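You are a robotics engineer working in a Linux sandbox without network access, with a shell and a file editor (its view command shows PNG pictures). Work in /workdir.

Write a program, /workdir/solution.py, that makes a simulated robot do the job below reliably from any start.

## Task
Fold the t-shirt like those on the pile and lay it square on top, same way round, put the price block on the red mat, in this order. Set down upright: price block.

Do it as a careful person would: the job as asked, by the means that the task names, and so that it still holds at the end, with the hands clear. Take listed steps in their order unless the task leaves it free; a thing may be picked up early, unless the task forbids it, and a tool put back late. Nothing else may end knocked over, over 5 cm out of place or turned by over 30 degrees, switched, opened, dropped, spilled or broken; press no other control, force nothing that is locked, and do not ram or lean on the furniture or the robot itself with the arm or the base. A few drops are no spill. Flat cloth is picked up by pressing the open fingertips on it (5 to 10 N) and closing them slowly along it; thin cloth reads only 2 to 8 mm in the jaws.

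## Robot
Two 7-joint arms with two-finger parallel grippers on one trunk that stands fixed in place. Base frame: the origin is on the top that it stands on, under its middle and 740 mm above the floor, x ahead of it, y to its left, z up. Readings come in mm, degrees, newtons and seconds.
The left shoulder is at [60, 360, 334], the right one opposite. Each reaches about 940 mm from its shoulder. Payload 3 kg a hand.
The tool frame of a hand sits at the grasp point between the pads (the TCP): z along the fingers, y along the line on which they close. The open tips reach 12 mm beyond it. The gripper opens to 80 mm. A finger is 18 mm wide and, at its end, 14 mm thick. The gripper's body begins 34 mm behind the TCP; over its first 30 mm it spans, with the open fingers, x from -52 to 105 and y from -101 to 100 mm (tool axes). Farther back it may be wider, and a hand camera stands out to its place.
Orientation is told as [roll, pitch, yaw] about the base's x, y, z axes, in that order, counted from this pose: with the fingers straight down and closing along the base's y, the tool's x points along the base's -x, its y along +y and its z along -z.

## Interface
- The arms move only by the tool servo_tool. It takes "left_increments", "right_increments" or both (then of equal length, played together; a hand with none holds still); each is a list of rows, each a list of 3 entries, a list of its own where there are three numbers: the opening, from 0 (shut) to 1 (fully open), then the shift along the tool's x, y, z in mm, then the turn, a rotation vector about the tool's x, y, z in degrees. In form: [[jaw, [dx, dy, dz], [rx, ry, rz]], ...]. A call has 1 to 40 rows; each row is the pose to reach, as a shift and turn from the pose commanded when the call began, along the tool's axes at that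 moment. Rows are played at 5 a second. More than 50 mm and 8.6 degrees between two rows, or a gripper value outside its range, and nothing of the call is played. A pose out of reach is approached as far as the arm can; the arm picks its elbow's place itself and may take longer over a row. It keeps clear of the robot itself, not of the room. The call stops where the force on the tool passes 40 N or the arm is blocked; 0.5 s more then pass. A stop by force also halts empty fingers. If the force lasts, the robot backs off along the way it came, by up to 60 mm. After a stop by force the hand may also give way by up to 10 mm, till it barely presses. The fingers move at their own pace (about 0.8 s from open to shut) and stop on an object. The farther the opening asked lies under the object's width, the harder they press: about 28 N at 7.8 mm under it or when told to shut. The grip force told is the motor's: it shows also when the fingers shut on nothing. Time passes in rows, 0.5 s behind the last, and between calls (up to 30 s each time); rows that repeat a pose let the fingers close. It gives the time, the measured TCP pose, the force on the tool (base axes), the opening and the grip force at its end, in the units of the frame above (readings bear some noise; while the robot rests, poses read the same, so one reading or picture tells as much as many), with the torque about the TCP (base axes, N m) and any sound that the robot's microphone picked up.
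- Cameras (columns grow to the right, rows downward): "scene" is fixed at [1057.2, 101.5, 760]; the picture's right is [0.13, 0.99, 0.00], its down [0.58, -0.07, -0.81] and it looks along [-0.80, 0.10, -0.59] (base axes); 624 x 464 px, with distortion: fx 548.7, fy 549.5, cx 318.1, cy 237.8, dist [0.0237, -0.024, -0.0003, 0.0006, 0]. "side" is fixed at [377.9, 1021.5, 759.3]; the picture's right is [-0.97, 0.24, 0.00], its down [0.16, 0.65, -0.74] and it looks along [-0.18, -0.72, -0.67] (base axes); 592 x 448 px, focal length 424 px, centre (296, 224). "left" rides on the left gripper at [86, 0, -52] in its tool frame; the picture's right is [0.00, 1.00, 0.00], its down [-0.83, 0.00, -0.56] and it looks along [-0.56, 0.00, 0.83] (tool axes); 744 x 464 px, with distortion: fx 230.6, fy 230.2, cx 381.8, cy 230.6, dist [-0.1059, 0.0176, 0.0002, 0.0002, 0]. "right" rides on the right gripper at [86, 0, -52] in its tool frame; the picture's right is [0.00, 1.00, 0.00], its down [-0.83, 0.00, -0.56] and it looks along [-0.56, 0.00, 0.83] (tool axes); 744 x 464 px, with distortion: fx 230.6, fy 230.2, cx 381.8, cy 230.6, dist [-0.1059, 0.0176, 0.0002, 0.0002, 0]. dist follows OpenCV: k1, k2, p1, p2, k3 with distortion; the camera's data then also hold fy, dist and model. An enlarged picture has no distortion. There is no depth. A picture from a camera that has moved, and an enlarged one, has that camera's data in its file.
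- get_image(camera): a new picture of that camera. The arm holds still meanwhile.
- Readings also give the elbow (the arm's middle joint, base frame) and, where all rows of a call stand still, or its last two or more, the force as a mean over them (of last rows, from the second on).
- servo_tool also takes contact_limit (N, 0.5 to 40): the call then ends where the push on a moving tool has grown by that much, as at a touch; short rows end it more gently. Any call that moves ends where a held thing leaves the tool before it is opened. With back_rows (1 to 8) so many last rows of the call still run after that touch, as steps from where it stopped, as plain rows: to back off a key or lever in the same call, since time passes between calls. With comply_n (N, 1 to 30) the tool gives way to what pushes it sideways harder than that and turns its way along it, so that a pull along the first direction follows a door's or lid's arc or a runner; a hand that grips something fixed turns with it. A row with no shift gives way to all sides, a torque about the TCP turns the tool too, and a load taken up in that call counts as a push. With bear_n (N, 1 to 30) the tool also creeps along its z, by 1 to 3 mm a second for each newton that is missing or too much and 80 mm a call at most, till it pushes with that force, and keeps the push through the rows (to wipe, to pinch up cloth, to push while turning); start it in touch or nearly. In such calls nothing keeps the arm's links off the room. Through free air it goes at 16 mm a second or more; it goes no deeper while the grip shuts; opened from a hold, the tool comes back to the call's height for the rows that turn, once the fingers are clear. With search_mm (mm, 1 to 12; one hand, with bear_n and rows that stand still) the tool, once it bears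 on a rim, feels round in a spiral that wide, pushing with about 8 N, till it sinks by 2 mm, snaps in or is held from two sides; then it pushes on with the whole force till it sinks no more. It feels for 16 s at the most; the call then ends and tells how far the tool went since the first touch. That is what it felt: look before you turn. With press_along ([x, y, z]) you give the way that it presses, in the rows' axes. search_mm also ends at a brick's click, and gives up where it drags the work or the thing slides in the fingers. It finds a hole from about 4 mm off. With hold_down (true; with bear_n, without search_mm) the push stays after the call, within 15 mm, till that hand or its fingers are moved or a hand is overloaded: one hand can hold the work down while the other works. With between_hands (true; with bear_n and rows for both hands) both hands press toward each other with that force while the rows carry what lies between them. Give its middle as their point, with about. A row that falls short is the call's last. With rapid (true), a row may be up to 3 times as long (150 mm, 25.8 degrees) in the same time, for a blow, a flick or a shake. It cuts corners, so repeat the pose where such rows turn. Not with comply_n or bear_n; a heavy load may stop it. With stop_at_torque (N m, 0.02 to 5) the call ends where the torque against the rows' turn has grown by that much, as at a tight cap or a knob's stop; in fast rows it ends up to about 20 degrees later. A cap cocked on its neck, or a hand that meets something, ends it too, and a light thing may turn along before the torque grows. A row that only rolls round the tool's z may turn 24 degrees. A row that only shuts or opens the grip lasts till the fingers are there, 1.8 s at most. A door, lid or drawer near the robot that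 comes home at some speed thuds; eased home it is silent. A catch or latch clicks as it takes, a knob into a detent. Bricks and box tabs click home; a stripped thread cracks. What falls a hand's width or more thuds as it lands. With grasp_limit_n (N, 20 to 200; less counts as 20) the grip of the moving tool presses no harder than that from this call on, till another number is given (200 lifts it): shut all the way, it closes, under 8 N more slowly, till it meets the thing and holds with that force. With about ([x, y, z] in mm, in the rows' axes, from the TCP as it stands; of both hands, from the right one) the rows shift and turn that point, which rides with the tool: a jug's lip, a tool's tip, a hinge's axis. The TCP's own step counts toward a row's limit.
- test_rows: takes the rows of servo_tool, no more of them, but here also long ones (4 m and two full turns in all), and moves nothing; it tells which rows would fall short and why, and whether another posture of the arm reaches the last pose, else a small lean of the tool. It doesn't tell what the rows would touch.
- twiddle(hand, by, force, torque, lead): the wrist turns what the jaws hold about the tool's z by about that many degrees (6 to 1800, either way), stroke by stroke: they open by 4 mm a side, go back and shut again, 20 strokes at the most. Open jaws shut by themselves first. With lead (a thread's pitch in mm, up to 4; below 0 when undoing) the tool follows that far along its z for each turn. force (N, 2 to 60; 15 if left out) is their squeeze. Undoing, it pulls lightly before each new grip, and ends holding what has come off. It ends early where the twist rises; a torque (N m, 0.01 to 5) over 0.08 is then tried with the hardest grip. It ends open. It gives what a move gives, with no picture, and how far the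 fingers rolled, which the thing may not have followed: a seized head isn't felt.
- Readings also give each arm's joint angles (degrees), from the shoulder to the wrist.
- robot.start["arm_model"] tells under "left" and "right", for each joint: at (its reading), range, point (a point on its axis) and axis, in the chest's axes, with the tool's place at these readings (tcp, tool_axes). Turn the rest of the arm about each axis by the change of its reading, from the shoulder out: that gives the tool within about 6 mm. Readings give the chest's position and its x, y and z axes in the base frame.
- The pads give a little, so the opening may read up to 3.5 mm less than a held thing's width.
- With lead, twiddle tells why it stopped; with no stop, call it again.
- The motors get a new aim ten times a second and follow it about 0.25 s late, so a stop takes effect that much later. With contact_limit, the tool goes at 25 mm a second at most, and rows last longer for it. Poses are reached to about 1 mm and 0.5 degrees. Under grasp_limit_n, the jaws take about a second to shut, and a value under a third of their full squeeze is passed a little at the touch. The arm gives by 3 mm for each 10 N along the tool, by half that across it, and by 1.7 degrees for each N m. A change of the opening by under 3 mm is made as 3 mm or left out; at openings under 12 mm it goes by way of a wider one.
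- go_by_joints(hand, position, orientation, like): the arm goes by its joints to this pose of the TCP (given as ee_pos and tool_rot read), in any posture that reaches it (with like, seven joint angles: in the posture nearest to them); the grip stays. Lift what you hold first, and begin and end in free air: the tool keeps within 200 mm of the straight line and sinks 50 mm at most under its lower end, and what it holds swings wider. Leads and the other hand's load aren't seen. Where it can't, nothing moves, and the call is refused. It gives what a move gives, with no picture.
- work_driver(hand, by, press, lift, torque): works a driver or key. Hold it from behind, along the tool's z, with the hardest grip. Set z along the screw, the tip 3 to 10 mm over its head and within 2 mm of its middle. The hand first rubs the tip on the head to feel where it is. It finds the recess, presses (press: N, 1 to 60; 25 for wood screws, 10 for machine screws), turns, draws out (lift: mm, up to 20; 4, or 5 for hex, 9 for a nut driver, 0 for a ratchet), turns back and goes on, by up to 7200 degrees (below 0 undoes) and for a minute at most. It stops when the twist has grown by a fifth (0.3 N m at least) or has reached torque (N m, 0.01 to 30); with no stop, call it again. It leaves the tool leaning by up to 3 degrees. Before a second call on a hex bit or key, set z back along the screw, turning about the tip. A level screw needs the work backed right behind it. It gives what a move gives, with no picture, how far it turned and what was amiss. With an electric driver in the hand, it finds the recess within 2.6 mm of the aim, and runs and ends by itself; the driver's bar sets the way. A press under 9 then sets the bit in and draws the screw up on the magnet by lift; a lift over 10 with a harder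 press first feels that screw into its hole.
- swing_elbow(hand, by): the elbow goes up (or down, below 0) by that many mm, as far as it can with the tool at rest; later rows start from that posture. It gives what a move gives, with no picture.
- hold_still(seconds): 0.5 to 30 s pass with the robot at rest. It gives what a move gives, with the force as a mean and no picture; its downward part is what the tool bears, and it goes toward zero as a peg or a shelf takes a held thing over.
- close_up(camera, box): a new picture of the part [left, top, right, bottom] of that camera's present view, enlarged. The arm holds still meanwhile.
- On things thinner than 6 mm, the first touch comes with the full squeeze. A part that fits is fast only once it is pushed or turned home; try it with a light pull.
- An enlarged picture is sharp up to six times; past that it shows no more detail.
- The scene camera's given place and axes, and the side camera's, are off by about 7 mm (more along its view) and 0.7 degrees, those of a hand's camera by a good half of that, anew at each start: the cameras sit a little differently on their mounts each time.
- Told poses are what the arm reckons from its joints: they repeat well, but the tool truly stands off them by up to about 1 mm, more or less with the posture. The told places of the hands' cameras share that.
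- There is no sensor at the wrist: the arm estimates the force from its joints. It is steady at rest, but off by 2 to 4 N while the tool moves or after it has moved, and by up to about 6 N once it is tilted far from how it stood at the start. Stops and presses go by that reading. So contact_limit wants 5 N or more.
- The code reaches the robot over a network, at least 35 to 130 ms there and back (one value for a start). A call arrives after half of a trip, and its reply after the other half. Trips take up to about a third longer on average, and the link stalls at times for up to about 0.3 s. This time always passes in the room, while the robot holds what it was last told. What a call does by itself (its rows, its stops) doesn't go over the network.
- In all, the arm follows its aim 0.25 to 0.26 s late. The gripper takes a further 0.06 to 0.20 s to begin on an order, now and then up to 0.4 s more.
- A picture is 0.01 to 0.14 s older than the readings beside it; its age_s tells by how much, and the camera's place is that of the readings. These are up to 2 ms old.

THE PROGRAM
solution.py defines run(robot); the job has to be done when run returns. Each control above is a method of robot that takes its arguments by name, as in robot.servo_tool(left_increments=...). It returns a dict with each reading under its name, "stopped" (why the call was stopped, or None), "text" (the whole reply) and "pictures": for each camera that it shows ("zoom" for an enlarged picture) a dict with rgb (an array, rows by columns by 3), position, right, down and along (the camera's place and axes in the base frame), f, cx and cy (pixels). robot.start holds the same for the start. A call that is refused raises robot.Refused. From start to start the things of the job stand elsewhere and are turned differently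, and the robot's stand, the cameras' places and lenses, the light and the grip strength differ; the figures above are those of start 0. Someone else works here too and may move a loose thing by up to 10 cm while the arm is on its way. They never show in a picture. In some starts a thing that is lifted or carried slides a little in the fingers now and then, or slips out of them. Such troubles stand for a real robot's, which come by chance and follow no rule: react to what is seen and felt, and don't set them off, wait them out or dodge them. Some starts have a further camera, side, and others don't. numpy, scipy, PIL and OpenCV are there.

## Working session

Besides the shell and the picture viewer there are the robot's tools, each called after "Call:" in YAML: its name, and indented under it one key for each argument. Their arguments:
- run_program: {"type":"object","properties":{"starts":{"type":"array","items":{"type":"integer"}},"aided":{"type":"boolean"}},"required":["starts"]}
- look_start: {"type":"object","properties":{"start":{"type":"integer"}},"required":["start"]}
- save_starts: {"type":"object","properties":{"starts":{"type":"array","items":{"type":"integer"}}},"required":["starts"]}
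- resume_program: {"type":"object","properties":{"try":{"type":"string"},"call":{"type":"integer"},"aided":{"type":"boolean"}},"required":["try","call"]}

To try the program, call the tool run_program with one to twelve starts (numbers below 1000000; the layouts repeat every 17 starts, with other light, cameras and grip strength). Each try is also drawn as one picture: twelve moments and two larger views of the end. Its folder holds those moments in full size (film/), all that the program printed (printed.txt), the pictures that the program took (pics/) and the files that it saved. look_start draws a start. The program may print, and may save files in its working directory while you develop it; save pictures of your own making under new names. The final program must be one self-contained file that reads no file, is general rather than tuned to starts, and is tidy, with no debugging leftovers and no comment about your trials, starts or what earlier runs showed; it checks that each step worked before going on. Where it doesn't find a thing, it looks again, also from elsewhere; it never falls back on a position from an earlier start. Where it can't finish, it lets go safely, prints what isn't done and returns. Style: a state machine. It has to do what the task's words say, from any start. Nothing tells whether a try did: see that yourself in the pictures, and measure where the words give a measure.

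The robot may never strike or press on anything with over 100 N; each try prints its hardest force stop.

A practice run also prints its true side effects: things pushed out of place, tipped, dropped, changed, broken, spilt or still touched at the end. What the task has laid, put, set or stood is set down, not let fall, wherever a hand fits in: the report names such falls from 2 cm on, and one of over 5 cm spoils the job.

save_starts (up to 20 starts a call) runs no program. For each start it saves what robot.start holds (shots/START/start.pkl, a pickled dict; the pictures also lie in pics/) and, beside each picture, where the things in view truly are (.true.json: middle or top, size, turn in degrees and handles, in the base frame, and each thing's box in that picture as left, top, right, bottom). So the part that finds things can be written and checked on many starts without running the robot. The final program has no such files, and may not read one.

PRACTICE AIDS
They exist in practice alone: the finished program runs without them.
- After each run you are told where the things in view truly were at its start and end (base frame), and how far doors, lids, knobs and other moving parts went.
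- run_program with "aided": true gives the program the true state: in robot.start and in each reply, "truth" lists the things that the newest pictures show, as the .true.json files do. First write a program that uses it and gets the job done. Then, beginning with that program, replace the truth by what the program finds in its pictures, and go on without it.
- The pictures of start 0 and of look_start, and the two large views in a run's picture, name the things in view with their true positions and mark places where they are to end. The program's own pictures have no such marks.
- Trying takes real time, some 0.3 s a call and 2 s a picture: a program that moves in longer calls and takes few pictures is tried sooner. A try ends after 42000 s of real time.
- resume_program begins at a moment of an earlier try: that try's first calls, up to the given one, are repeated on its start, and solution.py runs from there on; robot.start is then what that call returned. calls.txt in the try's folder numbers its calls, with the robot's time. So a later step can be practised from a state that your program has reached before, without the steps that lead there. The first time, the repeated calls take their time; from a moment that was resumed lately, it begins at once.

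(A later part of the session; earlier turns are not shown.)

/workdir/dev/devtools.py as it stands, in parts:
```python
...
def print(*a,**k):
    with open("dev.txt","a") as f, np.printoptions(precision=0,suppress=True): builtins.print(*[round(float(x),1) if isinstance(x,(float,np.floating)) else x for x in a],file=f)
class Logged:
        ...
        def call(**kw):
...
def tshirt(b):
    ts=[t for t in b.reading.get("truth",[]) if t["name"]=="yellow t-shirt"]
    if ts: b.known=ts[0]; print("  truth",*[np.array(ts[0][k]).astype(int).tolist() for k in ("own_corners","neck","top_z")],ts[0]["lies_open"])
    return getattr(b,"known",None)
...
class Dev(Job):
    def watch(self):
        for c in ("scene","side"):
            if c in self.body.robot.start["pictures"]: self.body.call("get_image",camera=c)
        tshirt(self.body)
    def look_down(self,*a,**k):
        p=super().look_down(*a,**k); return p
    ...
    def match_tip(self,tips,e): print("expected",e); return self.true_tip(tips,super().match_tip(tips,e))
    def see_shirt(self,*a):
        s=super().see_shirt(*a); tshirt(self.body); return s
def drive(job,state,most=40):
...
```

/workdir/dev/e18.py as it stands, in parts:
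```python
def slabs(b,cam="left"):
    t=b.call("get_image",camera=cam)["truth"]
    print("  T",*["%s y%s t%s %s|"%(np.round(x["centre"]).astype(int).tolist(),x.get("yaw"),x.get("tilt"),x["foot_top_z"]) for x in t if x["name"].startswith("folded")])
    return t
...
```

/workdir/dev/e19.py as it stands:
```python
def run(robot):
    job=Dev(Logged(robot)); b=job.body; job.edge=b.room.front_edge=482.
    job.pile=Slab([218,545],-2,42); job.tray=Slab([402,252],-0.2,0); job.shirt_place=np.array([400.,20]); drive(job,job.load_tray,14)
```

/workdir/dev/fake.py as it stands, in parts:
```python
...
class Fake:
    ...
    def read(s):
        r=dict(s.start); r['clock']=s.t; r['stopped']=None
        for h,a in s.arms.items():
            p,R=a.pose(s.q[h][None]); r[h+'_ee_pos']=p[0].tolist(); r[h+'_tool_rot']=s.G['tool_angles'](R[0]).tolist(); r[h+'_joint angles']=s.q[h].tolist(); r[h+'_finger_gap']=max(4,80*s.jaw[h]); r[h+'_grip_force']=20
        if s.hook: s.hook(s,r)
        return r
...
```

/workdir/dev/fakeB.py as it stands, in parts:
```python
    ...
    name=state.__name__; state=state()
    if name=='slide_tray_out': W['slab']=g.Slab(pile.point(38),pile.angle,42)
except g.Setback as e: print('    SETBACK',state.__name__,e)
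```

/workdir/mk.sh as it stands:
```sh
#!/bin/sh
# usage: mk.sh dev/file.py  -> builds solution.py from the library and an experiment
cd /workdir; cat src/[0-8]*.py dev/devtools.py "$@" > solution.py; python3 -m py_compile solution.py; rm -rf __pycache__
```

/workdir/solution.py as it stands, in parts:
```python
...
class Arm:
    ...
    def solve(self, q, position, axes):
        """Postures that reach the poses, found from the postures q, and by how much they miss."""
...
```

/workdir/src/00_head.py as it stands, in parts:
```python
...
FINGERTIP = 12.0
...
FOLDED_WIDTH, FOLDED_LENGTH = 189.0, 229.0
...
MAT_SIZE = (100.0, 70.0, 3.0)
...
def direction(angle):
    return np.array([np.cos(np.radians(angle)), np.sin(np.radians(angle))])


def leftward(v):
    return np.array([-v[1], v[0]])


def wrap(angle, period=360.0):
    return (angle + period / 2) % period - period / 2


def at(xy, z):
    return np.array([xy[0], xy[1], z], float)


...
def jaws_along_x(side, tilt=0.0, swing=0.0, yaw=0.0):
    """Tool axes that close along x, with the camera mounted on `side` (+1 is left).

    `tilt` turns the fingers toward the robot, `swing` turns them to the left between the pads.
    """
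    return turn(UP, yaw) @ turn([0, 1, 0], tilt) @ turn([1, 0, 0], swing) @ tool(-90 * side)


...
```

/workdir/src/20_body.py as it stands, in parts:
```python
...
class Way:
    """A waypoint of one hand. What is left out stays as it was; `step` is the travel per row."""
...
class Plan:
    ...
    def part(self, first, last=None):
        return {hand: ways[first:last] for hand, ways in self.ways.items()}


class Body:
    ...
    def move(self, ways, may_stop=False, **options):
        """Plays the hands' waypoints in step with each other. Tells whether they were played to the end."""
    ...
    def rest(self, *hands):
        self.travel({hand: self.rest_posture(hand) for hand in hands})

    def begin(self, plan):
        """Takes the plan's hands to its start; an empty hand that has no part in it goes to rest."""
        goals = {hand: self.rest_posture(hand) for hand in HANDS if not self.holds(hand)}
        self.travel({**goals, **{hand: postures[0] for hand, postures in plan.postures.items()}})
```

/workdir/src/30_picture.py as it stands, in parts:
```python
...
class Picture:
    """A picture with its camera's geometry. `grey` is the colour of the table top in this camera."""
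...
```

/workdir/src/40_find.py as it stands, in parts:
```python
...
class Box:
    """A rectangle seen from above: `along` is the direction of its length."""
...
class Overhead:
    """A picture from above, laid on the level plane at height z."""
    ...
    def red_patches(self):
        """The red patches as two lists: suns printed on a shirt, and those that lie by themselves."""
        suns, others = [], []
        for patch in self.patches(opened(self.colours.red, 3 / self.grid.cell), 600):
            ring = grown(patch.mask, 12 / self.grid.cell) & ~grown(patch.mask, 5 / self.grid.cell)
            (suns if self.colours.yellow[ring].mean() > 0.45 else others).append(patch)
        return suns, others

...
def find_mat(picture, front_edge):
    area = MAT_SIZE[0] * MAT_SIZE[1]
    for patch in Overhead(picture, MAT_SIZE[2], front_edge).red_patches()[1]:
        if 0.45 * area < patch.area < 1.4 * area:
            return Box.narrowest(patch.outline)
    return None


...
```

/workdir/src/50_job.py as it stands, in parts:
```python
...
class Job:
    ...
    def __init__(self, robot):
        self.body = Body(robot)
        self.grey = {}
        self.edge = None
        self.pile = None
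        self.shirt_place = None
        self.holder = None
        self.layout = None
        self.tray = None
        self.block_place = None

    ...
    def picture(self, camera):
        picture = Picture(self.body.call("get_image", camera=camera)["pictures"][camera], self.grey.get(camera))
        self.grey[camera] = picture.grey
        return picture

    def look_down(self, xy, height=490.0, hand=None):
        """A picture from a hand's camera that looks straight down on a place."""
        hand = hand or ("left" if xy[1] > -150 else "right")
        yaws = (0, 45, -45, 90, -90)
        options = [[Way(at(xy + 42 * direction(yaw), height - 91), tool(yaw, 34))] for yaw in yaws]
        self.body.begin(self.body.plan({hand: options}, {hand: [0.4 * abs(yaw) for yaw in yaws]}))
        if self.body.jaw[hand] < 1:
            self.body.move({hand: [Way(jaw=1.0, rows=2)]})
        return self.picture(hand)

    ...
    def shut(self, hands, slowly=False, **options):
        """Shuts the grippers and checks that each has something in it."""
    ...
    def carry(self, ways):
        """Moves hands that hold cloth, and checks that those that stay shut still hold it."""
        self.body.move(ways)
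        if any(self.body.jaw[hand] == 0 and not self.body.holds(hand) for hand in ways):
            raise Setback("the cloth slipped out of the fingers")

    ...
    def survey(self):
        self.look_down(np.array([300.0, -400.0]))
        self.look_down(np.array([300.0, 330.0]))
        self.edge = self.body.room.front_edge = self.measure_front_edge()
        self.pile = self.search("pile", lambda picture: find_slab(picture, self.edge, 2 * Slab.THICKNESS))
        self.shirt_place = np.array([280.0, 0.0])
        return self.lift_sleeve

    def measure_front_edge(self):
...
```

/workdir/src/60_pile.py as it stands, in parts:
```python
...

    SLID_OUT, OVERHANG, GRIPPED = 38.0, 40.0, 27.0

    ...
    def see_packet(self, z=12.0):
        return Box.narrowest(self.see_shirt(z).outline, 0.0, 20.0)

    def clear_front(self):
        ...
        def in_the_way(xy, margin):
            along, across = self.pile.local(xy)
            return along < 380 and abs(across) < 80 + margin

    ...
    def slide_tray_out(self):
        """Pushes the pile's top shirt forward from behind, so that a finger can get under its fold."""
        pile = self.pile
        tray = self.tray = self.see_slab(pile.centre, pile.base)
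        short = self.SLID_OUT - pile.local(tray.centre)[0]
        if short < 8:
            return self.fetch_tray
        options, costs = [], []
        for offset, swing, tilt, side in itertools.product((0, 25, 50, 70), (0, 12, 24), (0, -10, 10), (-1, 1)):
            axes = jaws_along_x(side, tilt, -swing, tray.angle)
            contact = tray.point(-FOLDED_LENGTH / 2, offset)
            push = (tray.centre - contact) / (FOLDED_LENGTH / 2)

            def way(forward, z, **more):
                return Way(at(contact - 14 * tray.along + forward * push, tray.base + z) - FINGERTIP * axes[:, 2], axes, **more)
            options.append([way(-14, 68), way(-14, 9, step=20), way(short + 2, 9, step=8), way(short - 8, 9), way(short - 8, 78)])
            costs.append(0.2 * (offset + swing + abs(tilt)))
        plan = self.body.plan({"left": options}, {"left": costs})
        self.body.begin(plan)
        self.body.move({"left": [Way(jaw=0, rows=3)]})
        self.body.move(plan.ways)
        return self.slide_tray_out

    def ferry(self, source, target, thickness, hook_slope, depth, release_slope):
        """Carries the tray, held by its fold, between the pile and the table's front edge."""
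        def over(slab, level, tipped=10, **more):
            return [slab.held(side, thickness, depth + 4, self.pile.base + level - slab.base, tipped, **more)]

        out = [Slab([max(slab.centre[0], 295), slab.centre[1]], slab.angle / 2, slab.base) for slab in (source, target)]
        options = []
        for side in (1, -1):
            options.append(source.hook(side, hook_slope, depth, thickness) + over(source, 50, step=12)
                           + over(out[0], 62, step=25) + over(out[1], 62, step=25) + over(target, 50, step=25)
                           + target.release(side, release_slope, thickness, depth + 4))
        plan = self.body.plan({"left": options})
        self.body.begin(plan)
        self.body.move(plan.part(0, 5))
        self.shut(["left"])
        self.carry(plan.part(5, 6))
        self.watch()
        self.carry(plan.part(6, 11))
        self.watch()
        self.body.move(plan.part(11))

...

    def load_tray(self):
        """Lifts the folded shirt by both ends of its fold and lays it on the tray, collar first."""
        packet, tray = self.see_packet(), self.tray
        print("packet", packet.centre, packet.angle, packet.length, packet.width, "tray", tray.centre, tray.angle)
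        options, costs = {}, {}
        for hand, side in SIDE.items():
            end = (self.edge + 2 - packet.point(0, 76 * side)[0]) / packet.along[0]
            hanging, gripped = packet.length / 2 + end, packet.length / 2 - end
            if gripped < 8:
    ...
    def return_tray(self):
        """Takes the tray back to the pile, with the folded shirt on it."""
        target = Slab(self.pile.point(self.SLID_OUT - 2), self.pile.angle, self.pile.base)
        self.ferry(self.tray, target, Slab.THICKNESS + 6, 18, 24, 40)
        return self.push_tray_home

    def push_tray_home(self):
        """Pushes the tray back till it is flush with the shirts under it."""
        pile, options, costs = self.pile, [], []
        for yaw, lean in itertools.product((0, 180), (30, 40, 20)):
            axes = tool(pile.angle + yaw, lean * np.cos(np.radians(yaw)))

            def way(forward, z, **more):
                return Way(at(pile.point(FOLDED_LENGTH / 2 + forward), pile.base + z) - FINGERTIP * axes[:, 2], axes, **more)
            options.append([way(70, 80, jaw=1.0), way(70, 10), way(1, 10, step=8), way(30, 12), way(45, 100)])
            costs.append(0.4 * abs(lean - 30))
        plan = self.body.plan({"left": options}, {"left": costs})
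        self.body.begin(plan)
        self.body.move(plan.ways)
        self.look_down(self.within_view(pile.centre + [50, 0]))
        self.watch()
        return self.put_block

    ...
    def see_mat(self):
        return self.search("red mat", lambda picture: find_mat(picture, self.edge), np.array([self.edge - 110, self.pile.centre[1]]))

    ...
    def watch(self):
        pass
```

View /tmp/s.png

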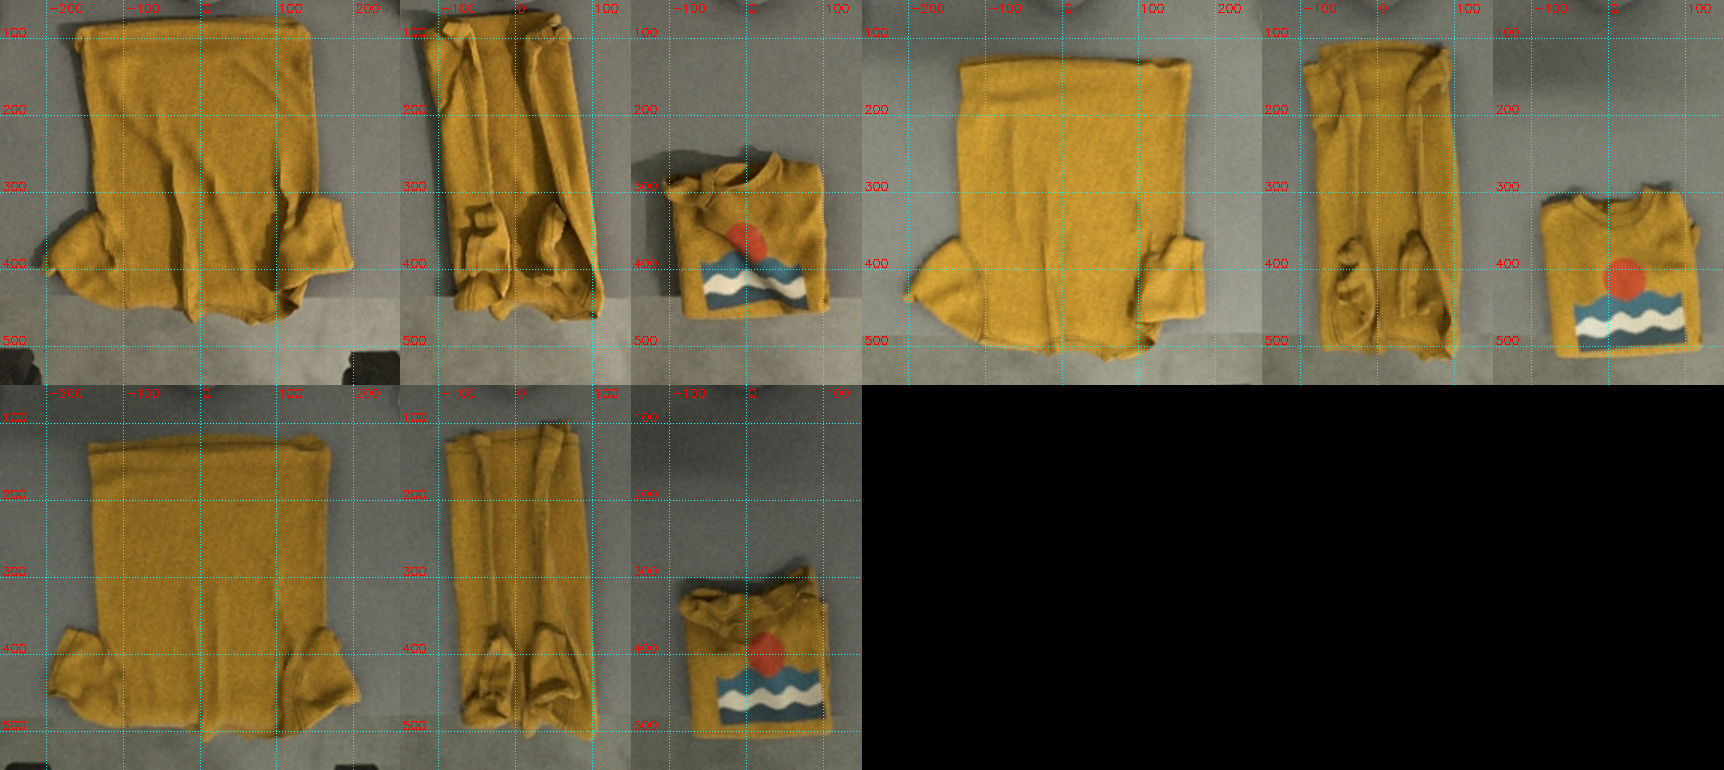

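```bash
cd /workdir && cat > src/45_slab.py <<'E'
# ---------------------------------------------------------------------------- carrying a pressed shirt

class Slab:
    """A pressed shirt of the pile that lies at height `base`, and the poses of a hand that holds it by its fold.

    `along` runs from the collar to the fold. The lower finger reaches `depth` under the fold and tips the
    shirt up about its collar end; `slope` is that of the fingers.
    """

    LENGTH, THICKNESS, SUN = 216.0, 21.0, 32.0

    def __init__(self, centre, angle, base):
        self.centre, self.angle, self.base = np.array(centre, float), wrap(angle), base
        self.along = direction(angle)
        self.across = leftward(self.along)

    point, local = Box.point, Box.local

    def way(self, side, tipped, slope, opening, depth, forward=0.0, lift=0.0, **more):
        axes = jaws_along_x(side, 90 - slope, 0, self.angle)
        x, z = (self.LENGTH - depth) * direction(tipped)
        fingertip = at(self.point(x - self.LENGTH / 2 + forward), self.base + z + lift)
        upward = axes[:, 1] * np.sign(axes[2, 1])
        return Way(fingertip - FINGERTIP * axes[:, 2] + opening / 2 * upward, axes, **more)

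    def hook(self, side, slope, depth, thickness, tipped):
        """Open fingers go under the fold and tip the shirt so far that shutting them does the rest."""
        first = min(depth, 22) if slope > 20 else depth
        return [self.way(side, 0, slope, 80, 0, 30, 90, jaw=1.0), self.way(side, 0, slope, 80, 0, 22, -4),
                self.way(side, 0, slope, 80, first, 0, -4, step=12),
                self.way(side, tipped / 4, (slope + tipped) / 2, 80, (first + depth) / 2, step=8),
                self.way(side, tipped, tipped, thickness, depth, step=8)]

    def release(self, side, slope, depth, thickness, tipped):
        """The collar end is set down, then the lower finger lets the fold down and comes away from under it."""
        return [self.way(side, tipped, tipped, thickness, depth, 0, 25, step=12), self.way(side, tipped, tipped, thickness, depth, step=8),
                Way(jaw=0.6), Way(jaw=0.8), Way(jaw=1.0, rows=2),
                self.way(side, tipped / 4, (slope + tipped) / 2, 80, (depth + 18) / 2, step=6),
                self.way(side, 0, slope, 80, 18, 0, -4, step=5), self.way(side, 0, slope, 80, 0, 34, -4, step=12),
                self.way(side, 0, slope, 80, 0, 44, 110)]


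E
python3 - <<'E'
p='src/60_pile.py'; s=open(p).read()
a=s.index("    def ferry("); b=s.index("    def load_tray(")
s=s[:a]+'''    def ferry(self, source, target, thickness, depth, height):
        """Carries the tray, held by its fold, between the pile and the table's front edge."""
        on_pile = source.base > 0
        options = []
        for side in (1, -1):
            ways = source.hook(side, 45 if on_pile else 6, depth, thickness, 17 if on_pile else 9)
            for slab, out, step in ((source, False, 12), (source, True, 22), (target, True, 22), (target, False, 22)):
                over = Slab([max(slab.centre[0], 295), slab.centre[1]], slab.angle / 2, 0) if out else slab
                ways.append(over.way(side, 0, 4, thickness, depth, 0, height - over.base, step=step))
            options.append(ways + target.release(side, 20 if on_pile else 33, depth, thickness, 10 if on_pile else 17))
        plan = self.body.plan({"left": options})
        self.body.begin(plan)
        self.body.move(plan.part(0, 5))
        self.shut(["left"])
        self.carry(plan.part(5, 6))
        self.watch()
        self.carry(plan.part(6, 9))
        self.watch()
        self.carry(plan.part(9, 11))
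        self.watch()
        self.body.move(plan.part(11))

    def fetch_tray(self):
        """Lays the pile's top shirt beside the folded one, where both hands reach it."""
        packet = self.see_packet()
        desk = Slab([self.edge + self.OVERHANG - Slab.LENGTH / 2, packet.centre[1] + 235], 0, 0)
        self.ferry(self.tray, desk, Slab.THICKNESS, 28, 150)
        self.tray = self.see_slab(desk.centre, 0)
        return self.load_tray

'''+s[b:]
s=s.replace("38.0, 40.0, 27.0","40.0, 54.0, 27.0").replace("SLID_OUT, OVERHANG, GRIPPED = 40.0, 54.0, 27.0","SLID_OUT, OVERHANG = 42.0, 54.0")
s=s.replace('''        target = Slab(self.pile.point(self.SLID_OUT - 2), self.pile.angle, self.pile.base)
        self.ferry(self.tray, target, Slab.THICKNESS + 6, 18, 24, 40)
''','''        depth = min(40.0, self.tray.point(Slab.LENGTH / 2)[0] - self.edge - 6)
        target = Slab(self.pile.point(depth + 10), self.pile.angle, self.pile.base)
        self.ferry(self.tray, target, Slab.THICKNESS + 8, depth, 185)
''')
s=s.replace("pile.point(FOLDED_LENGTH / 2 + forward)","pile.point(Slab.LENGTH / 2 + forward)").replace("way(70, 80, jaw=1.0), way(70, 10), way(1, 10, step=8), way(30, 12), way(45, 100)","way(90, 80, jaw=1.0), way(90, 11), way(4, 11, step=8), way(35, 13), way(50, 100)")
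s=s.replace("tray.point(-FOLDED_LENGTH / 2, offset)","tray.point(-Slab.LENGTH / 2 - 4, offset)").replace("(tray.centre - contact) / (FOLDED_LENGTH / 2)","(tray.centre - contact) / (Slab.LENGTH / 2 + 4)").replace("way(-14, 68), way(-14, 9, step=20), way(short + 2, 9","way(-16, 68), way(-16, 9, step=20), way(short, 9")
s=s.replace("along < 380 and","along < 390 and")
open(p,'w').write(s)

p='src/50_job.py'; s=open(p).read()
s=s.replace('''        picture = Picture(self.body.call("get_image", camera=camera)["pictures"][camera], self.grey.get(camera))
        self.grey[camera] = picture.grey
''','''        picture = Picture(self.body.call("get_image", camera=camera)["pictures"][camera], self.grey.get(camera))
        picture.position -= self.misalignment.get(camera, np.zeros(2)) @ picture.frame[:2]
        self.grey[camera] = picture.grey
''').replace("        self.grey = {}\n","        self.grey = {}\n        self.misalignment = {}\n")
s=s.replace('''    def look_down(self, xy, height=490.0, hand=None):
        """A picture from a hand's camera that looks straight down on a place."""
        hand = hand or ("left" if xy[1] > -150 else "right")
        yaws = (0, 45, -45, 90, -90)
''','''    def look_down(self, xy, height=490.0, yaws=(0, 45, -45, 90, -90)):
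        """A picture from a hand's camera that looks straight down on a place."""
        hand = "left" if xy[1] > -230 else "right"
''')
s=s.replace('''        self.shirt_place = np.array([280.0, 0.0])
        return self.lift_sleeve
''','''        self.align_camera()
        self.pile = self.see_slab(self.pile.centre, self.pile.base)
        self.shirt_place = np.array([280.0, 0.0])
        return self.lift_sleeve

    def align_camera(self):
        """Finds how the left camera sits on its mount from two views of the mat, half a turn apart."""
        place = self.see_mat().centre
        pictures = [self.look_down(place, yaws=[yaw]) for yaw in (90, -90)]
        mats = [find_mat(picture, self.edge) for picture in pictures]
        if None not in mats:
            turned = pictures[0].frame[:2, :2] - pictures[1].frame[:2, :2]
            self.misalignment["left"] = np.linalg.solve(turned.T, mats[0].centre - mats[1].centre)
        print("misalignment", self.misalignment["left"] * 10)
''')
open(p,'w').write(s)
p='src/40_find.py'; s=open(p).read()
s=s.replace('''    for patch in Overhead(picture, MAT_SIZE[2], front_edge).red_patches()[1]:''','''    for patch in Overhead(picture, MAT_SIZE[2], front_edge, cell=1.0).red_patches()[1]:''')
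open(p,'w').write(s)
p='dev/devtools.py'; s=open(p).read()
s=s.replace('''    def see_shirt(self,*a):''','''    def slabs(self): print("  T",*["%s y%s t%s|"%(np.round(x["centre"]).astype(int).tolist(),x.get("yaw"),x.get("tilt")) for x in self.body.reading.get("truth",[]) if x["name"].startswith("folded")])
    def see_slab(self,*a):
        s=super().see_slab(*a); print("slab",s.centre,s.angle); self.slabs(); return s
    def see_shirt(self,*a):''')
s=s.replace('''            if c in self.body.robot.start["pictures"]: self.body.call("get_image",camera=c)
        tshirt(self.body)''','''            try: self.body.call("get_image",camera=c)
            except self.body.robot.Refused: pass
        tshirt(self.body)
        if self.tray: self.slabs()''')
open(p,'w').write(s)
open('dev/e19.py','w').write('''def run(robot):
    job=Dev(Logged(robot)); b=job.body; job.edge=b.room.front_edge=482.
    job.pile=Slab([212,546],-3,42); job.shirt_place=np.array([400.,20]); job.align_camera(); drive(job,job.clear_front,14)
''')
E
./mk.sh dev/e19.py; cd dev; sed -i 's/pile.point(38)/pile.point(42)/' fakeB.py; for k in "0 2 3 4" "8 13 15 10"; do (for n in $k; do python3 fakeB.py $n > /tmp/f$n.txt 2>&1; done) & done; wait; for n in 0 2 3 4 8 13 15 10; do cat /tmp/f$n.txt | sed "s/PLAN//; s/{[^}]*}//; s/  */ /g" | tr '\n' '|' | cut -c1-420; done
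```

```text
LAYOUT 0| block -> [382. 743.]| move_block 35 | slide_tray_out 24 | ferry 35 | load_tray 34 | ferry 35 | push_tray_home 35 | block -> [347. 515.]| move_block 35 |
LAYOUT 2| slide_tray_out 23 | ferry 35 | load_tray 34 | ferry 35 | push_tray_home 31 | block -> [347. 565.]| move_block 35 |
LAYOUT 3| block -> [382. 465.]| move_block 35 | slide_tray_out 35 | ferry 35 | load_tray 34 | ferry 35 | push_tray_home 35 | block -> [347. 565.]| move_block 20 |
LAYOUT 4| slide_tray_out 35 | ferry 27 | load_tray 34 | ferry 35 | push_tray_home 27 | block -> [347. 515.]| move_block 35 |
LAYOUT 8| block -> [432. 640.]| move_block 35 | slide_tray_out 27 | ferry 35 | load_tray 34 | ferry -45 | SETBACK return_tray the arms have no room for the move|
LAYOUT 13| !! clearance | slide_tray_out 34 | ferry 35 | load_tray 34 | ferry -46 | SETBACK return_tray the arms have no room for the move|
LAYOUT 15| !! clearance | slide_tray_out 32 | ferry 32 | load_tray 34 | ferry 35 | push_tray_home 33 | block -> [347. 565.]| move_block 35 |
LAYOUT 10| block -> [432. 792.]| move_block 35 | slide_tray_out 34 | ferry 35 | load_tray 34 | ferry -49 | SETBACK return_tray the arms have no room for the move|
```

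```bash
cd /workdir && sed -i 's/45 if on_pile else 6, depth, thickness, 17 if on_pile else 9/45 if on_pile else 15, depth, thickness, 17 if on_pile else 12/; s/depth = min(40.0, self.tray/depth = min(38.0, self.tray/' src/60_pile.py && ./mk.sh dev/e19.py; cd dev; for k in "8 5" "13 10"; do (for n in $k; do python3 fakeB.py $n > /tmp/f$n.txt 2>&1; done) & done; wait; for n in 8 5 13 10; do cat /tmp/f$n.txt | sed "s/PLAN//; s/{[^}]*}//; s/  */ /g" | tr '\n' '|' | cut -c1-420; done
```

```text
LAYOUT 8| block -> [432. 640.]| move_block 35 | slide_tray_out 27 | ferry 35 | load_tray 34 | ferry 35 | push_tray_home 35 | block -> [397. 465.]| move_block 35 |
LAYOUT 5| slide_tray_out 20 | ferry 35 | load_tray 34 | ferry 35 | push_tray_home 35 | block -> [397. 565.]| move_block 35 |
LAYOUT 13| !! clearance | slide_tray_out 34 | ferry 35 | load_tray 34 | ferry 35 | push_tray_home 35 | block -> [397. 515.]| move_block 35 |
LAYOUT 10| block -> [432. 792.]| move_block 35 | slide_tray_out 34 | ferry 35 | load_tray 34 | ferry 35 | push_tray_home 35 | block -> [397. 565.]| move_block 35 |
```

Call:
resume_program:
  try: "017_start8"
  call: 94
  aided: true

```text
start 8: the program ran to its end; ended at 260 s after 48 calls; force stops 0; side effects: none; picture: runs/028_start8/film.png
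truly, at the start (base frame, mm): yellow t-shirt middle [254.0, -52.0, 26.0], its own corners (two of the hem, then the upper outer ends) [[236.0, -47.0, 1.0], [276.0, -101.0, 1.0], [302.0, -134.0, 5.0], [180.0, 14.0, 1.0]], the middle of its top edge [268.0, -166.0, 1.0], 24% lying open; price block middle [396.0, 600.0, 18.0], turned 73.0 degrees; red mat top [397.0, 465.0, 3.0], turned 90.0 degrees; folded yellow t-shirt middle [212.0, 546.0, 52.0], turned 87.0 degrees; folded yellow t-shirt middle [208.0, 555.0, 31.0], turned 88.0 degrees; folded yellow t-shirt middle [203.0, 551.0, 10.0], turned 85.0 degrees
truly, at the end (base frame, mm): yellow t-shirt middle [409.0, 18.0, 14.0], its own corners (two of the hem, then the upper outer ends) [[330.0, -37.0, 10.0], [382.0, 101.0, 14.0], [382.0, 44.0, 5.0], [367.0, -7.0, 16.0]], the middle of its top edge [314.0, -3.0, 12.0], 27% lying open; price block middle [432.0, 641.0, 18.0], turned 75.0 degrees; red mat top [397.0, 465.0, 3.0], turned 90.0 degrees; folded yellow t-shirt middle [201.0, 531.0, 52.0], turned 93.0 degrees; folded yellow t-shirt middle [208.0, 555.0, 31.0], turned 88.0 degrees; folded yellow t-shirt middle [203.0, 551.0, 10.0], turned 85.0 degrees
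```

```bash
cd /workdir; cut -c1-200 runs/028_start8/dev.txt | grep -v go_by | tail -52
```

```text
misalignment [-8. 40.]
STATE clear_front call 7
slab [213. 545.] -2.2
  T [212, 546, 52] y87.0 t0| [208, 555, 31] y88.0 t0| [203, 551, 10] y85.0 t0|
PLAN move_block 35 {'l': 146}
  #17 servo t=214 (+1.3, real 1) L [397, 601, 140] [0, 20, -15] F[1, 1, 3] gap 79.5/0.1 
block [396. 601.] 75.0 54.7 25.5 again (array([395., 602.]), np.float64(74.0), np.float64(53.57583191325591), np.float64(24.462343679289347))
  #19 servo t=216 (+1.1, real 1) L [397, 601, 62] [0, 20, -15] F[-1, 2, 1] gap 79.5/0.0 
  #20 servo t=218 (+2.3, real 1) L [397, 601, 20] [0, 20, -15] F[-1, 2, 2] gap 79.5/0.0 
  #21 servo t=219 (+1.5, real 1) L [397, 601, 20] [0, 20, -15] F[-1, 2, 1] gap 56.3/33.2 
  #22 servo t=221 (+1.8, real 2) L [432, 641, 34] [0, 20, -15] F[0, 1, 2] gap 56.0/32.4 
  #23 servo t=223 (+1.6, real 2) L [432, 641, 19] [0, 20, -15] F[2, 1, 2] gap 56.0/32.8 STOP stopped in row 1 (left hand): the force on the tool changed by as much as was asked; the commanded pose now
  #24 servo t=226 (+2.8, real 2) L [432, 641, 140] [0, 20, -15] F[-1, 1, 4] gap 74.2/0.2 
STATE clear_front call 24
  #26 servo t=229 (+1.2, real 1) L [306, 545, 399] [0, 34, 0] F[0, 2, 0] gap 80.0/0.0 
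slab [213. 545.] -1.9
  T [212, 546, 52] y87.0 t0| [208, 555, 31] y88.0 t0| [203, 551, 10] y85.0 t0|
STATE slide_tray_out call 33
slab [213. 545.] -2.0
  T [212, 546, 52] y87.0 t0| [208, 555, 31] y88.0 t0| [203, 551, 10] y85.0 t0|
PLAN slide_tray_out 26 {'l': 70}
  #37 servo t=241 (+2.0, real 1) L [76, 635, 121] [11, 24, 92] F[1, 0, 1] gap 0.0/24.1 
  #38 servo t=245 (+3.8, real 3) L [125, 601, 131] [11, 23, 93] F[1, 2, -1] gap 0.0/24.0 
STATE slide_tray_out call 38
  #40 servo t=249 (+1.8, real 1) L [305, 545, 399] [0, 34, 0] F[1, 1, 0] gap 80.0/0.0 
slab [253. 525.] 0.0
  T [252, 525, 52] y89.0 t0| [208, 555, 31] y88.0 t0| [203, 551, 10] y85.0 t0|
STATE fetch_tray call 41
  truth [[330, -37, 10], [382, 101, 14], [382, 44, 5], [367, -7, 16]] [314, -3, 12] 39 0.3
PLAN ferry 35 {'l': 1}
  #45 servo t=258 (+4.1, real 4) L [332, 526, 111] [73, 0, 90] F[-1, -2, 0] gap 80.0/0.9 
  #46 servo t=260 (+2.0, real 2) L [332, 526, 111] [73, 0, 90] F[-1, -1, 1] gap 0.0/24.0 
SETBACK the fingers shut on nothing
  truth [[330, -37, 10], [382, 101, 14], [382, 44, 5], [367, -7, 16]] [314, -3, 12] 39 0.3
  T [201, 531, 52] y93.0 t0| [208, 555, 31] y88.0 t0| [203, 551, 10] y85.0 t0|
```

```bash
cd /workdir && python3 - <<'E'
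p='src/45_slab.py'; s=open(p).read()
a=s.index("    def way(")
s=s[:a]+'''    def way(self, side, tipped, slope, opening, depth, forward=0.0, lift=0.0, **more):
        axes = jaws_along_x(side, 90 - slope, 0, self.angle)
        x, z = self.LENGTH * direction(tipped)
        fold = at(self.point(x - self.LENGTH / 2 + forward), self.base + z + lift)
        upward = axes[:, 1] * np.sign(axes[2, 1])
        return Way(fold + (depth - FINGERTIP) * axes[:, 2] + opening / 2 * upward, axes, **more)

    def hook(self, side, slope, depth, thickness, tipped):
        """Open fingers go under the fold and tip the shirt so far that shutting them does the rest."""
        first = min(depth, 44 - 0.45 * slope)
        return [self.way(side, 0, slope, 80, first, 68, 90, jaw=1.0), self.way(side, 0, slope, 80, first, 58, -6),
                self.way(side, 0, slope, 80, first, 0, -6, step=12),
                self.way(side, tipped / 4, (slope + tipped) / 2, 80, (first + depth) / 2, step=8),
                self.way(side, tipped, tipped, thickness, depth, step=8)]

    def release(self, side, slope, depth, thickness, tipped):
        """The collar end is set down, then the lower finger lets the fold down and comes away from under it."""
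        return [self.way(side, tipped, tipped, thickness, depth, 0, 25, step=12), self.way(side, tipped, tipped, thickness, depth, step=8),
                Way(jaw=0.6), Way(jaw=0.8), Way(jaw=1.0, rows=2),
                self.way(side, tipped / 4, (slope + tipped) / 2, 80, (depth + 18) / 2, step=6),
                self.way(side, 0, slope, 80, 18, 0, -5, step=5), self.way(side, 0, slope, 80, 18, 55, -5, step=12),
                self.way(side, 0, slope, 80, 18, 65, 110)]


'''
open(p,'w').write(s)
p='src/60_pile.py'; s=open(p).read()
s=s.replace("target.release(side, 20 if on_pile else 33,","target.release(side, 25 if on_pile else 40,").replace("self.pile.point(depth + 10)","self.pile.point(self.SLID_OUT)").replace("depth, thickness, 17 if on_pile else 12)","depth, thickness, 15 if on_pile else 12)").replace("10 if on_pile else 17)","10 if on_pile else 16)")
open(p,'w').write(s)
E
./mk.sh dev/e19.py; cd dev; for k in "8 2" "13 3"; do (for n in $k; do python3 fakeB.py $n > /tmp/f$n.txt 2>&1; done) & done; wait; for n in 8 2 13 3; do cat /tmp/f$n.txt | sed "s/PLAN//; s/{[^}]*}//; s/  */ /g" | tr '\n' '|' | cut -c1-420; done
```

```text
LAYOUT 8| block -> [432. 640.]| move_block 35 | slide_tray_out 27 | ferry 35 | load_tray 34 | ferry 35 | push_tray_home 35 | block -> [397. 465.]| move_block 35 |
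LAYOUT 2| slide_tray_out 23 | ferry 35 | load_tray 34 | ferry 35 | push_tray_home 31 | block -> [347. 565.]| move_block 35 |
LAYOUT 13| !! clearance | slide_tray_out 34 | ferry 35 | load_tray 34 | ferry 35 | push_tray_home 35 | block -> [397. 515.]| move_block 35 |
LAYOUT 3| block -> [382. 465.]| move_block 35 | slide_tray_out 35 | ferry 35 | load_tray 34 | ferry 35 | push_tray_home 35 | block -> [347. 565.]| move_block 20 |
```

Call:
resume_program:
  try: "017_start8"
  call: 94
  aided: true

```text
start 8: the program ran to its end; ended at 368 s after 111 calls; force stops 0; side effects: shop tees was pushed out of place; picture: runs/029_start8/film.png
truly, at the start (base frame, mm): yellow t-shirt middle [254.0, -52.0, 26.0], its own corners (two of the hem, then the upper outer ends) [[236.0, -47.0, 1.0], [276.0, -101.0, 1.0], [302.0, -134.0, 5.0], [180.0, 14.0, 1.0]], the middle of its top edge [268.0, -166.0, 1.0], 24% lying open; price block middle [396.0, 600.0, 18.0], turned 73.0 degrees; red mat top [397.0, 465.0, 3.0], turned 90.0 degrees; folded yellow t-shirt middle [212.0, 546.0, 52.0], turned 87.0 degrees; folded yellow t-shirt middle [208.0, 555.0, 31.0], turned 88.0 degrees; folded yellow t-shirt middle [203.0, 551.0, 10.0], turned 85.0 degrees
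truly, at the end (base frame, mm): yellow t-shirt middle [381.0, 539.0, 32.0], its own corners (two of the hem, then the upper outer ends) [[427.0, 489.0, 27.0], [463.0, 556.0, 2.0], [416.0, 525.0, 18.0], [340.0, 502.0, 1.0]], the middle of its top edge [325.0, 514.0, 26.0], 19% lying open; price block middle [431.0, 640.0, 18.0], turned 74.0 degrees; red mat top [397.0, 465.0, 3.0], turned 90.0 degrees; folded yellow t-shirt middle [387.0, 385.0, 13.0], turned 111.0 degrees
```

```bash
cd /workdir; cut -c1-190 runs/029_start8/dev.txt | grep -v go_by | sed -n '/STATE fetch_tray/,$p' | head -64
```

```text
STATE fetch_tray call 41
  truth [[330, -37, 10], [382, 101, 14], [382, 44, 5], [367, -7, 16]] [314, -3, 12] 39 0.3
PLAN ferry 34 {'l': 1}
  #45 servo t=260 (+3.8, real 3) L [335, 527, 104] [75, 0, 90] F[0, 1, 0] gap 80.0/0.1 
  #46 servo t=261 (+1.8, real 2) L [335, 527, 104] [75, 0, 90] F[0, 1, 1] gap 13.3/33.1 
  #47 servo t=263 (+1.7, real 2) L [344, 526, 159] [86, 0, 90] F[0, 1, 1] gap 13.3/32.6 
  truth [[330, -37, 10], [382, 101, 14], [382, 44, 5], [367, -7, 16]] [314, -3, 12] 39 0.3
  T [246, 525, 152] y90.0 t4| [209, 554, 31] y88.0 t0| [203, 551, 10] y85.0 t0|
  #50 servo t=267 (+4.2, real 4) L [520, 256, 160] [86, 0, 90] F[0, 1, 2] gap 13.3/32.9 
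  truth [[330, -37, 10], [382, 101, 14], [382, 44, 5], [367, -7, 16]] [314, -3, 12] 39 0.3
  T [422, 255, 152] y90.0 t4| [209, 554, 31] y88.0 t0|
  #53 servo t=270 (+3.2, real 3) L [516, 256, 45] [80, 0, 90] F[1, 1, 0] gap 13.3/32.8 
  truth [[330, -37, 10], [382, 101, 14], [382, 44, 5], [367, -7, 16]] [314, -3, 12] 39 0.3
  T [419, 255, 27] y90.0 t10| [209, 554, 31] y88.0 t0| [203, 551, 10] y85.0 t0|
  #56 servo t=276 (+5.0, real 3) L [579, 256, 144] [65, 0, 90] F[-2, 0, 1] gap 80.0/0.1 
slab [432. 254.] 0.1
  T [430, 255, 10] y90.0 t0|
STATE load_tray call 58
  truth [[330, -37, 10], [382, 101, 14], [382, 44, 5], [367, -7, 16]] [314, -3, 12] 39 0.3
packet [402.  20.] 6.0 214.4 200.9 tray [432. 254.] 0.1
PLAN load_tray 35 {'l': 25, 'r': 4}
  #63 servo t=291 (+1.7, real 1) L [494, 107, 14] [-62, -6, -73] F[1, 0, 3] gap 80.0/0.0 R [495, -47, 14] [62, 0, 96] F[-2, -2, 4] gap 80.0/0.1 
  #64 servo t=293 (+2.4, real 19) L [494, 107, 15] [-63, -6, -73] F[-1, 0, 7] gap 6.7/32.7 R [495, -47, 15] [62, 0, 96] F[-2, -1, 5] gap 7.5/30.7 
  #65 servo t=298 (+5.3, real 48) L [305, 330, 276] [-30, 0, -90] F[0, -2, 2] gap 6.4/33.0 R [303, 175, 260] [17, -28, 81] F[0, 5, 1] gap 7.2/29.9 
  truth [[318, 234, 100], [291, 364, 147], [310, 268, 132], [316, 242, 152]] [314, 261, 105] 288 0.1
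  T [426, 256, 10] y89.0 t0| [209, 554, 31] y88.0 t0| [203, 551, 10] y85.0 t0|
  #68 servo t=304 (+5.0, real 51) L [533, 329, 45] [-60, 0, -90] F[-1, -2, 0] gap 6.1/32.6 R [514, 173, 46] [49, -20, 68] F[0, 4, 3] gap 7.2/29.7 
  truth [[366, 236, 42], [393, 371, 31], [379, 264, 39], [410, 239, 46]] [374, 263, 29] 67 0.3
  T [426, 256, 10] y89.0 t0| [209, 554, 31] y88.0 t0| [203, 551, 10] y85.0 t0|
  #71 servo t=307 (+3.2, real 16) L [574, 331, 161] [-30, 0, -90] F[2, 1, 0] gap 28.1/0.0 R [575, 173, 159] [34, -26, 74] F[0, 3, 3] gap 28.4/0.0 
  #74 servo t=314 (+1.4, real 1) L [474, 255, 399] [0, 34, 0] F[1, 1, 3] gap 80.0/0.1 
  truth [[366, 235, 40], [392, 370, 29], [377, 263, 39], [410, 238, 45]] [373, 262, 28] 67 0.3
loaded [5. 8.] -2.6 223.1 213.4
  truth [[366, 235, 40], [392, 370, 29], [377, 263, 39], [410, 238, 45]] [373, 262, 28] 67 0.3
  T [427, 255, 10] y90.0 t0|
STATE return_tray call 77
PLAN ferry 35 {'l': 1}
  #79 servo t=321 (+3.4, real 9) L [506, 255, 54] [78, 0, 90] F[1, 1, 2] gap 80.0/0.1 
  #80 servo t=327 (+6.0, real 45) L [506, 255, 55] [78, 0, 90] F[1, 2, 6] gap 23.8/33.6 
  #81 servo t=330 (+3.2, real 41) L [513, 255, 199] [86, 0, 90] F[2, 1, 4] gap 3.8/33.2 
  truth [[392, 213, 74], [383, 331, 78], [401, 247, 99], [413, 230, 124]] [396, 251, 83] 217 0.2
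  T [431, 254, 98] y92.0 t56|
  #84 servo t=334 (+4.4, real 36) L [335, 542, 198] [86, 0, 88] F[0, 2, 0] gap 3.8/33.1 
  truth [[363, 488, 33], [388, 561, 3], [330, 515, 54], [327, 493, 61]] [323, 514, 44] 208 0.1
  T [208, 555, 31] y88.0 t0| [203, 551, 10] y86.0 t0| [384, 397, 13] y129.0 t1|
  #87 servo t=337 (+2.7, real 25) L [326, 542, 108] [74, 0, 88] F[0, 1, 2] gap 3.8/33.2 
  truth [[366, 489, 35], [389, 557, 2], [343, 519, 32], [334, 510, 42]] [323, 516, 38] 133 0.1
  T [208, 555, 31] y88.0 t0| [203, 551, 10] y86.0 t0| [384, 397, 13] y129.0 t1|
  #90 servo t=343 (+6.0, real 74) L [397, 539, 179] [50, 0, 88] F[0, 0, 2] gap 80.0/0.0 
STATE push_tray_home call 90
PLAN push_tray_home 35 {'l': 0}
  #92 servo t=350 (+4.0, real 32) L [377, 539, 153] [0, 30, -2] F[0, 0, 0] gap 80.0/0.2 
  truth [[427, 489, 27], [463, 556, 2], [416, 525, 18], [340, 502, 1]] [325, 514, 26] 78 0.2
  T [208, 555, 31] y88.0 t0| [203, 551, 10] y86.0 t0| [387, 385, 13] y111.0 t1|
STATE put_block call 96
  #105 servo t=364 (+1.8, real 1) R [342, -400, 399] [0, 34, 0] F[0, 0, 3] gap 79.8/0.1 
SETBACK the red mat was not found
  truth [[427, 489, 27], [463, 556, 2], [416, 525, 18], [340, 502, 1]] [325, 514, 26] 78 0.2
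  T [387, 385, 13] y111.0 t1|
```

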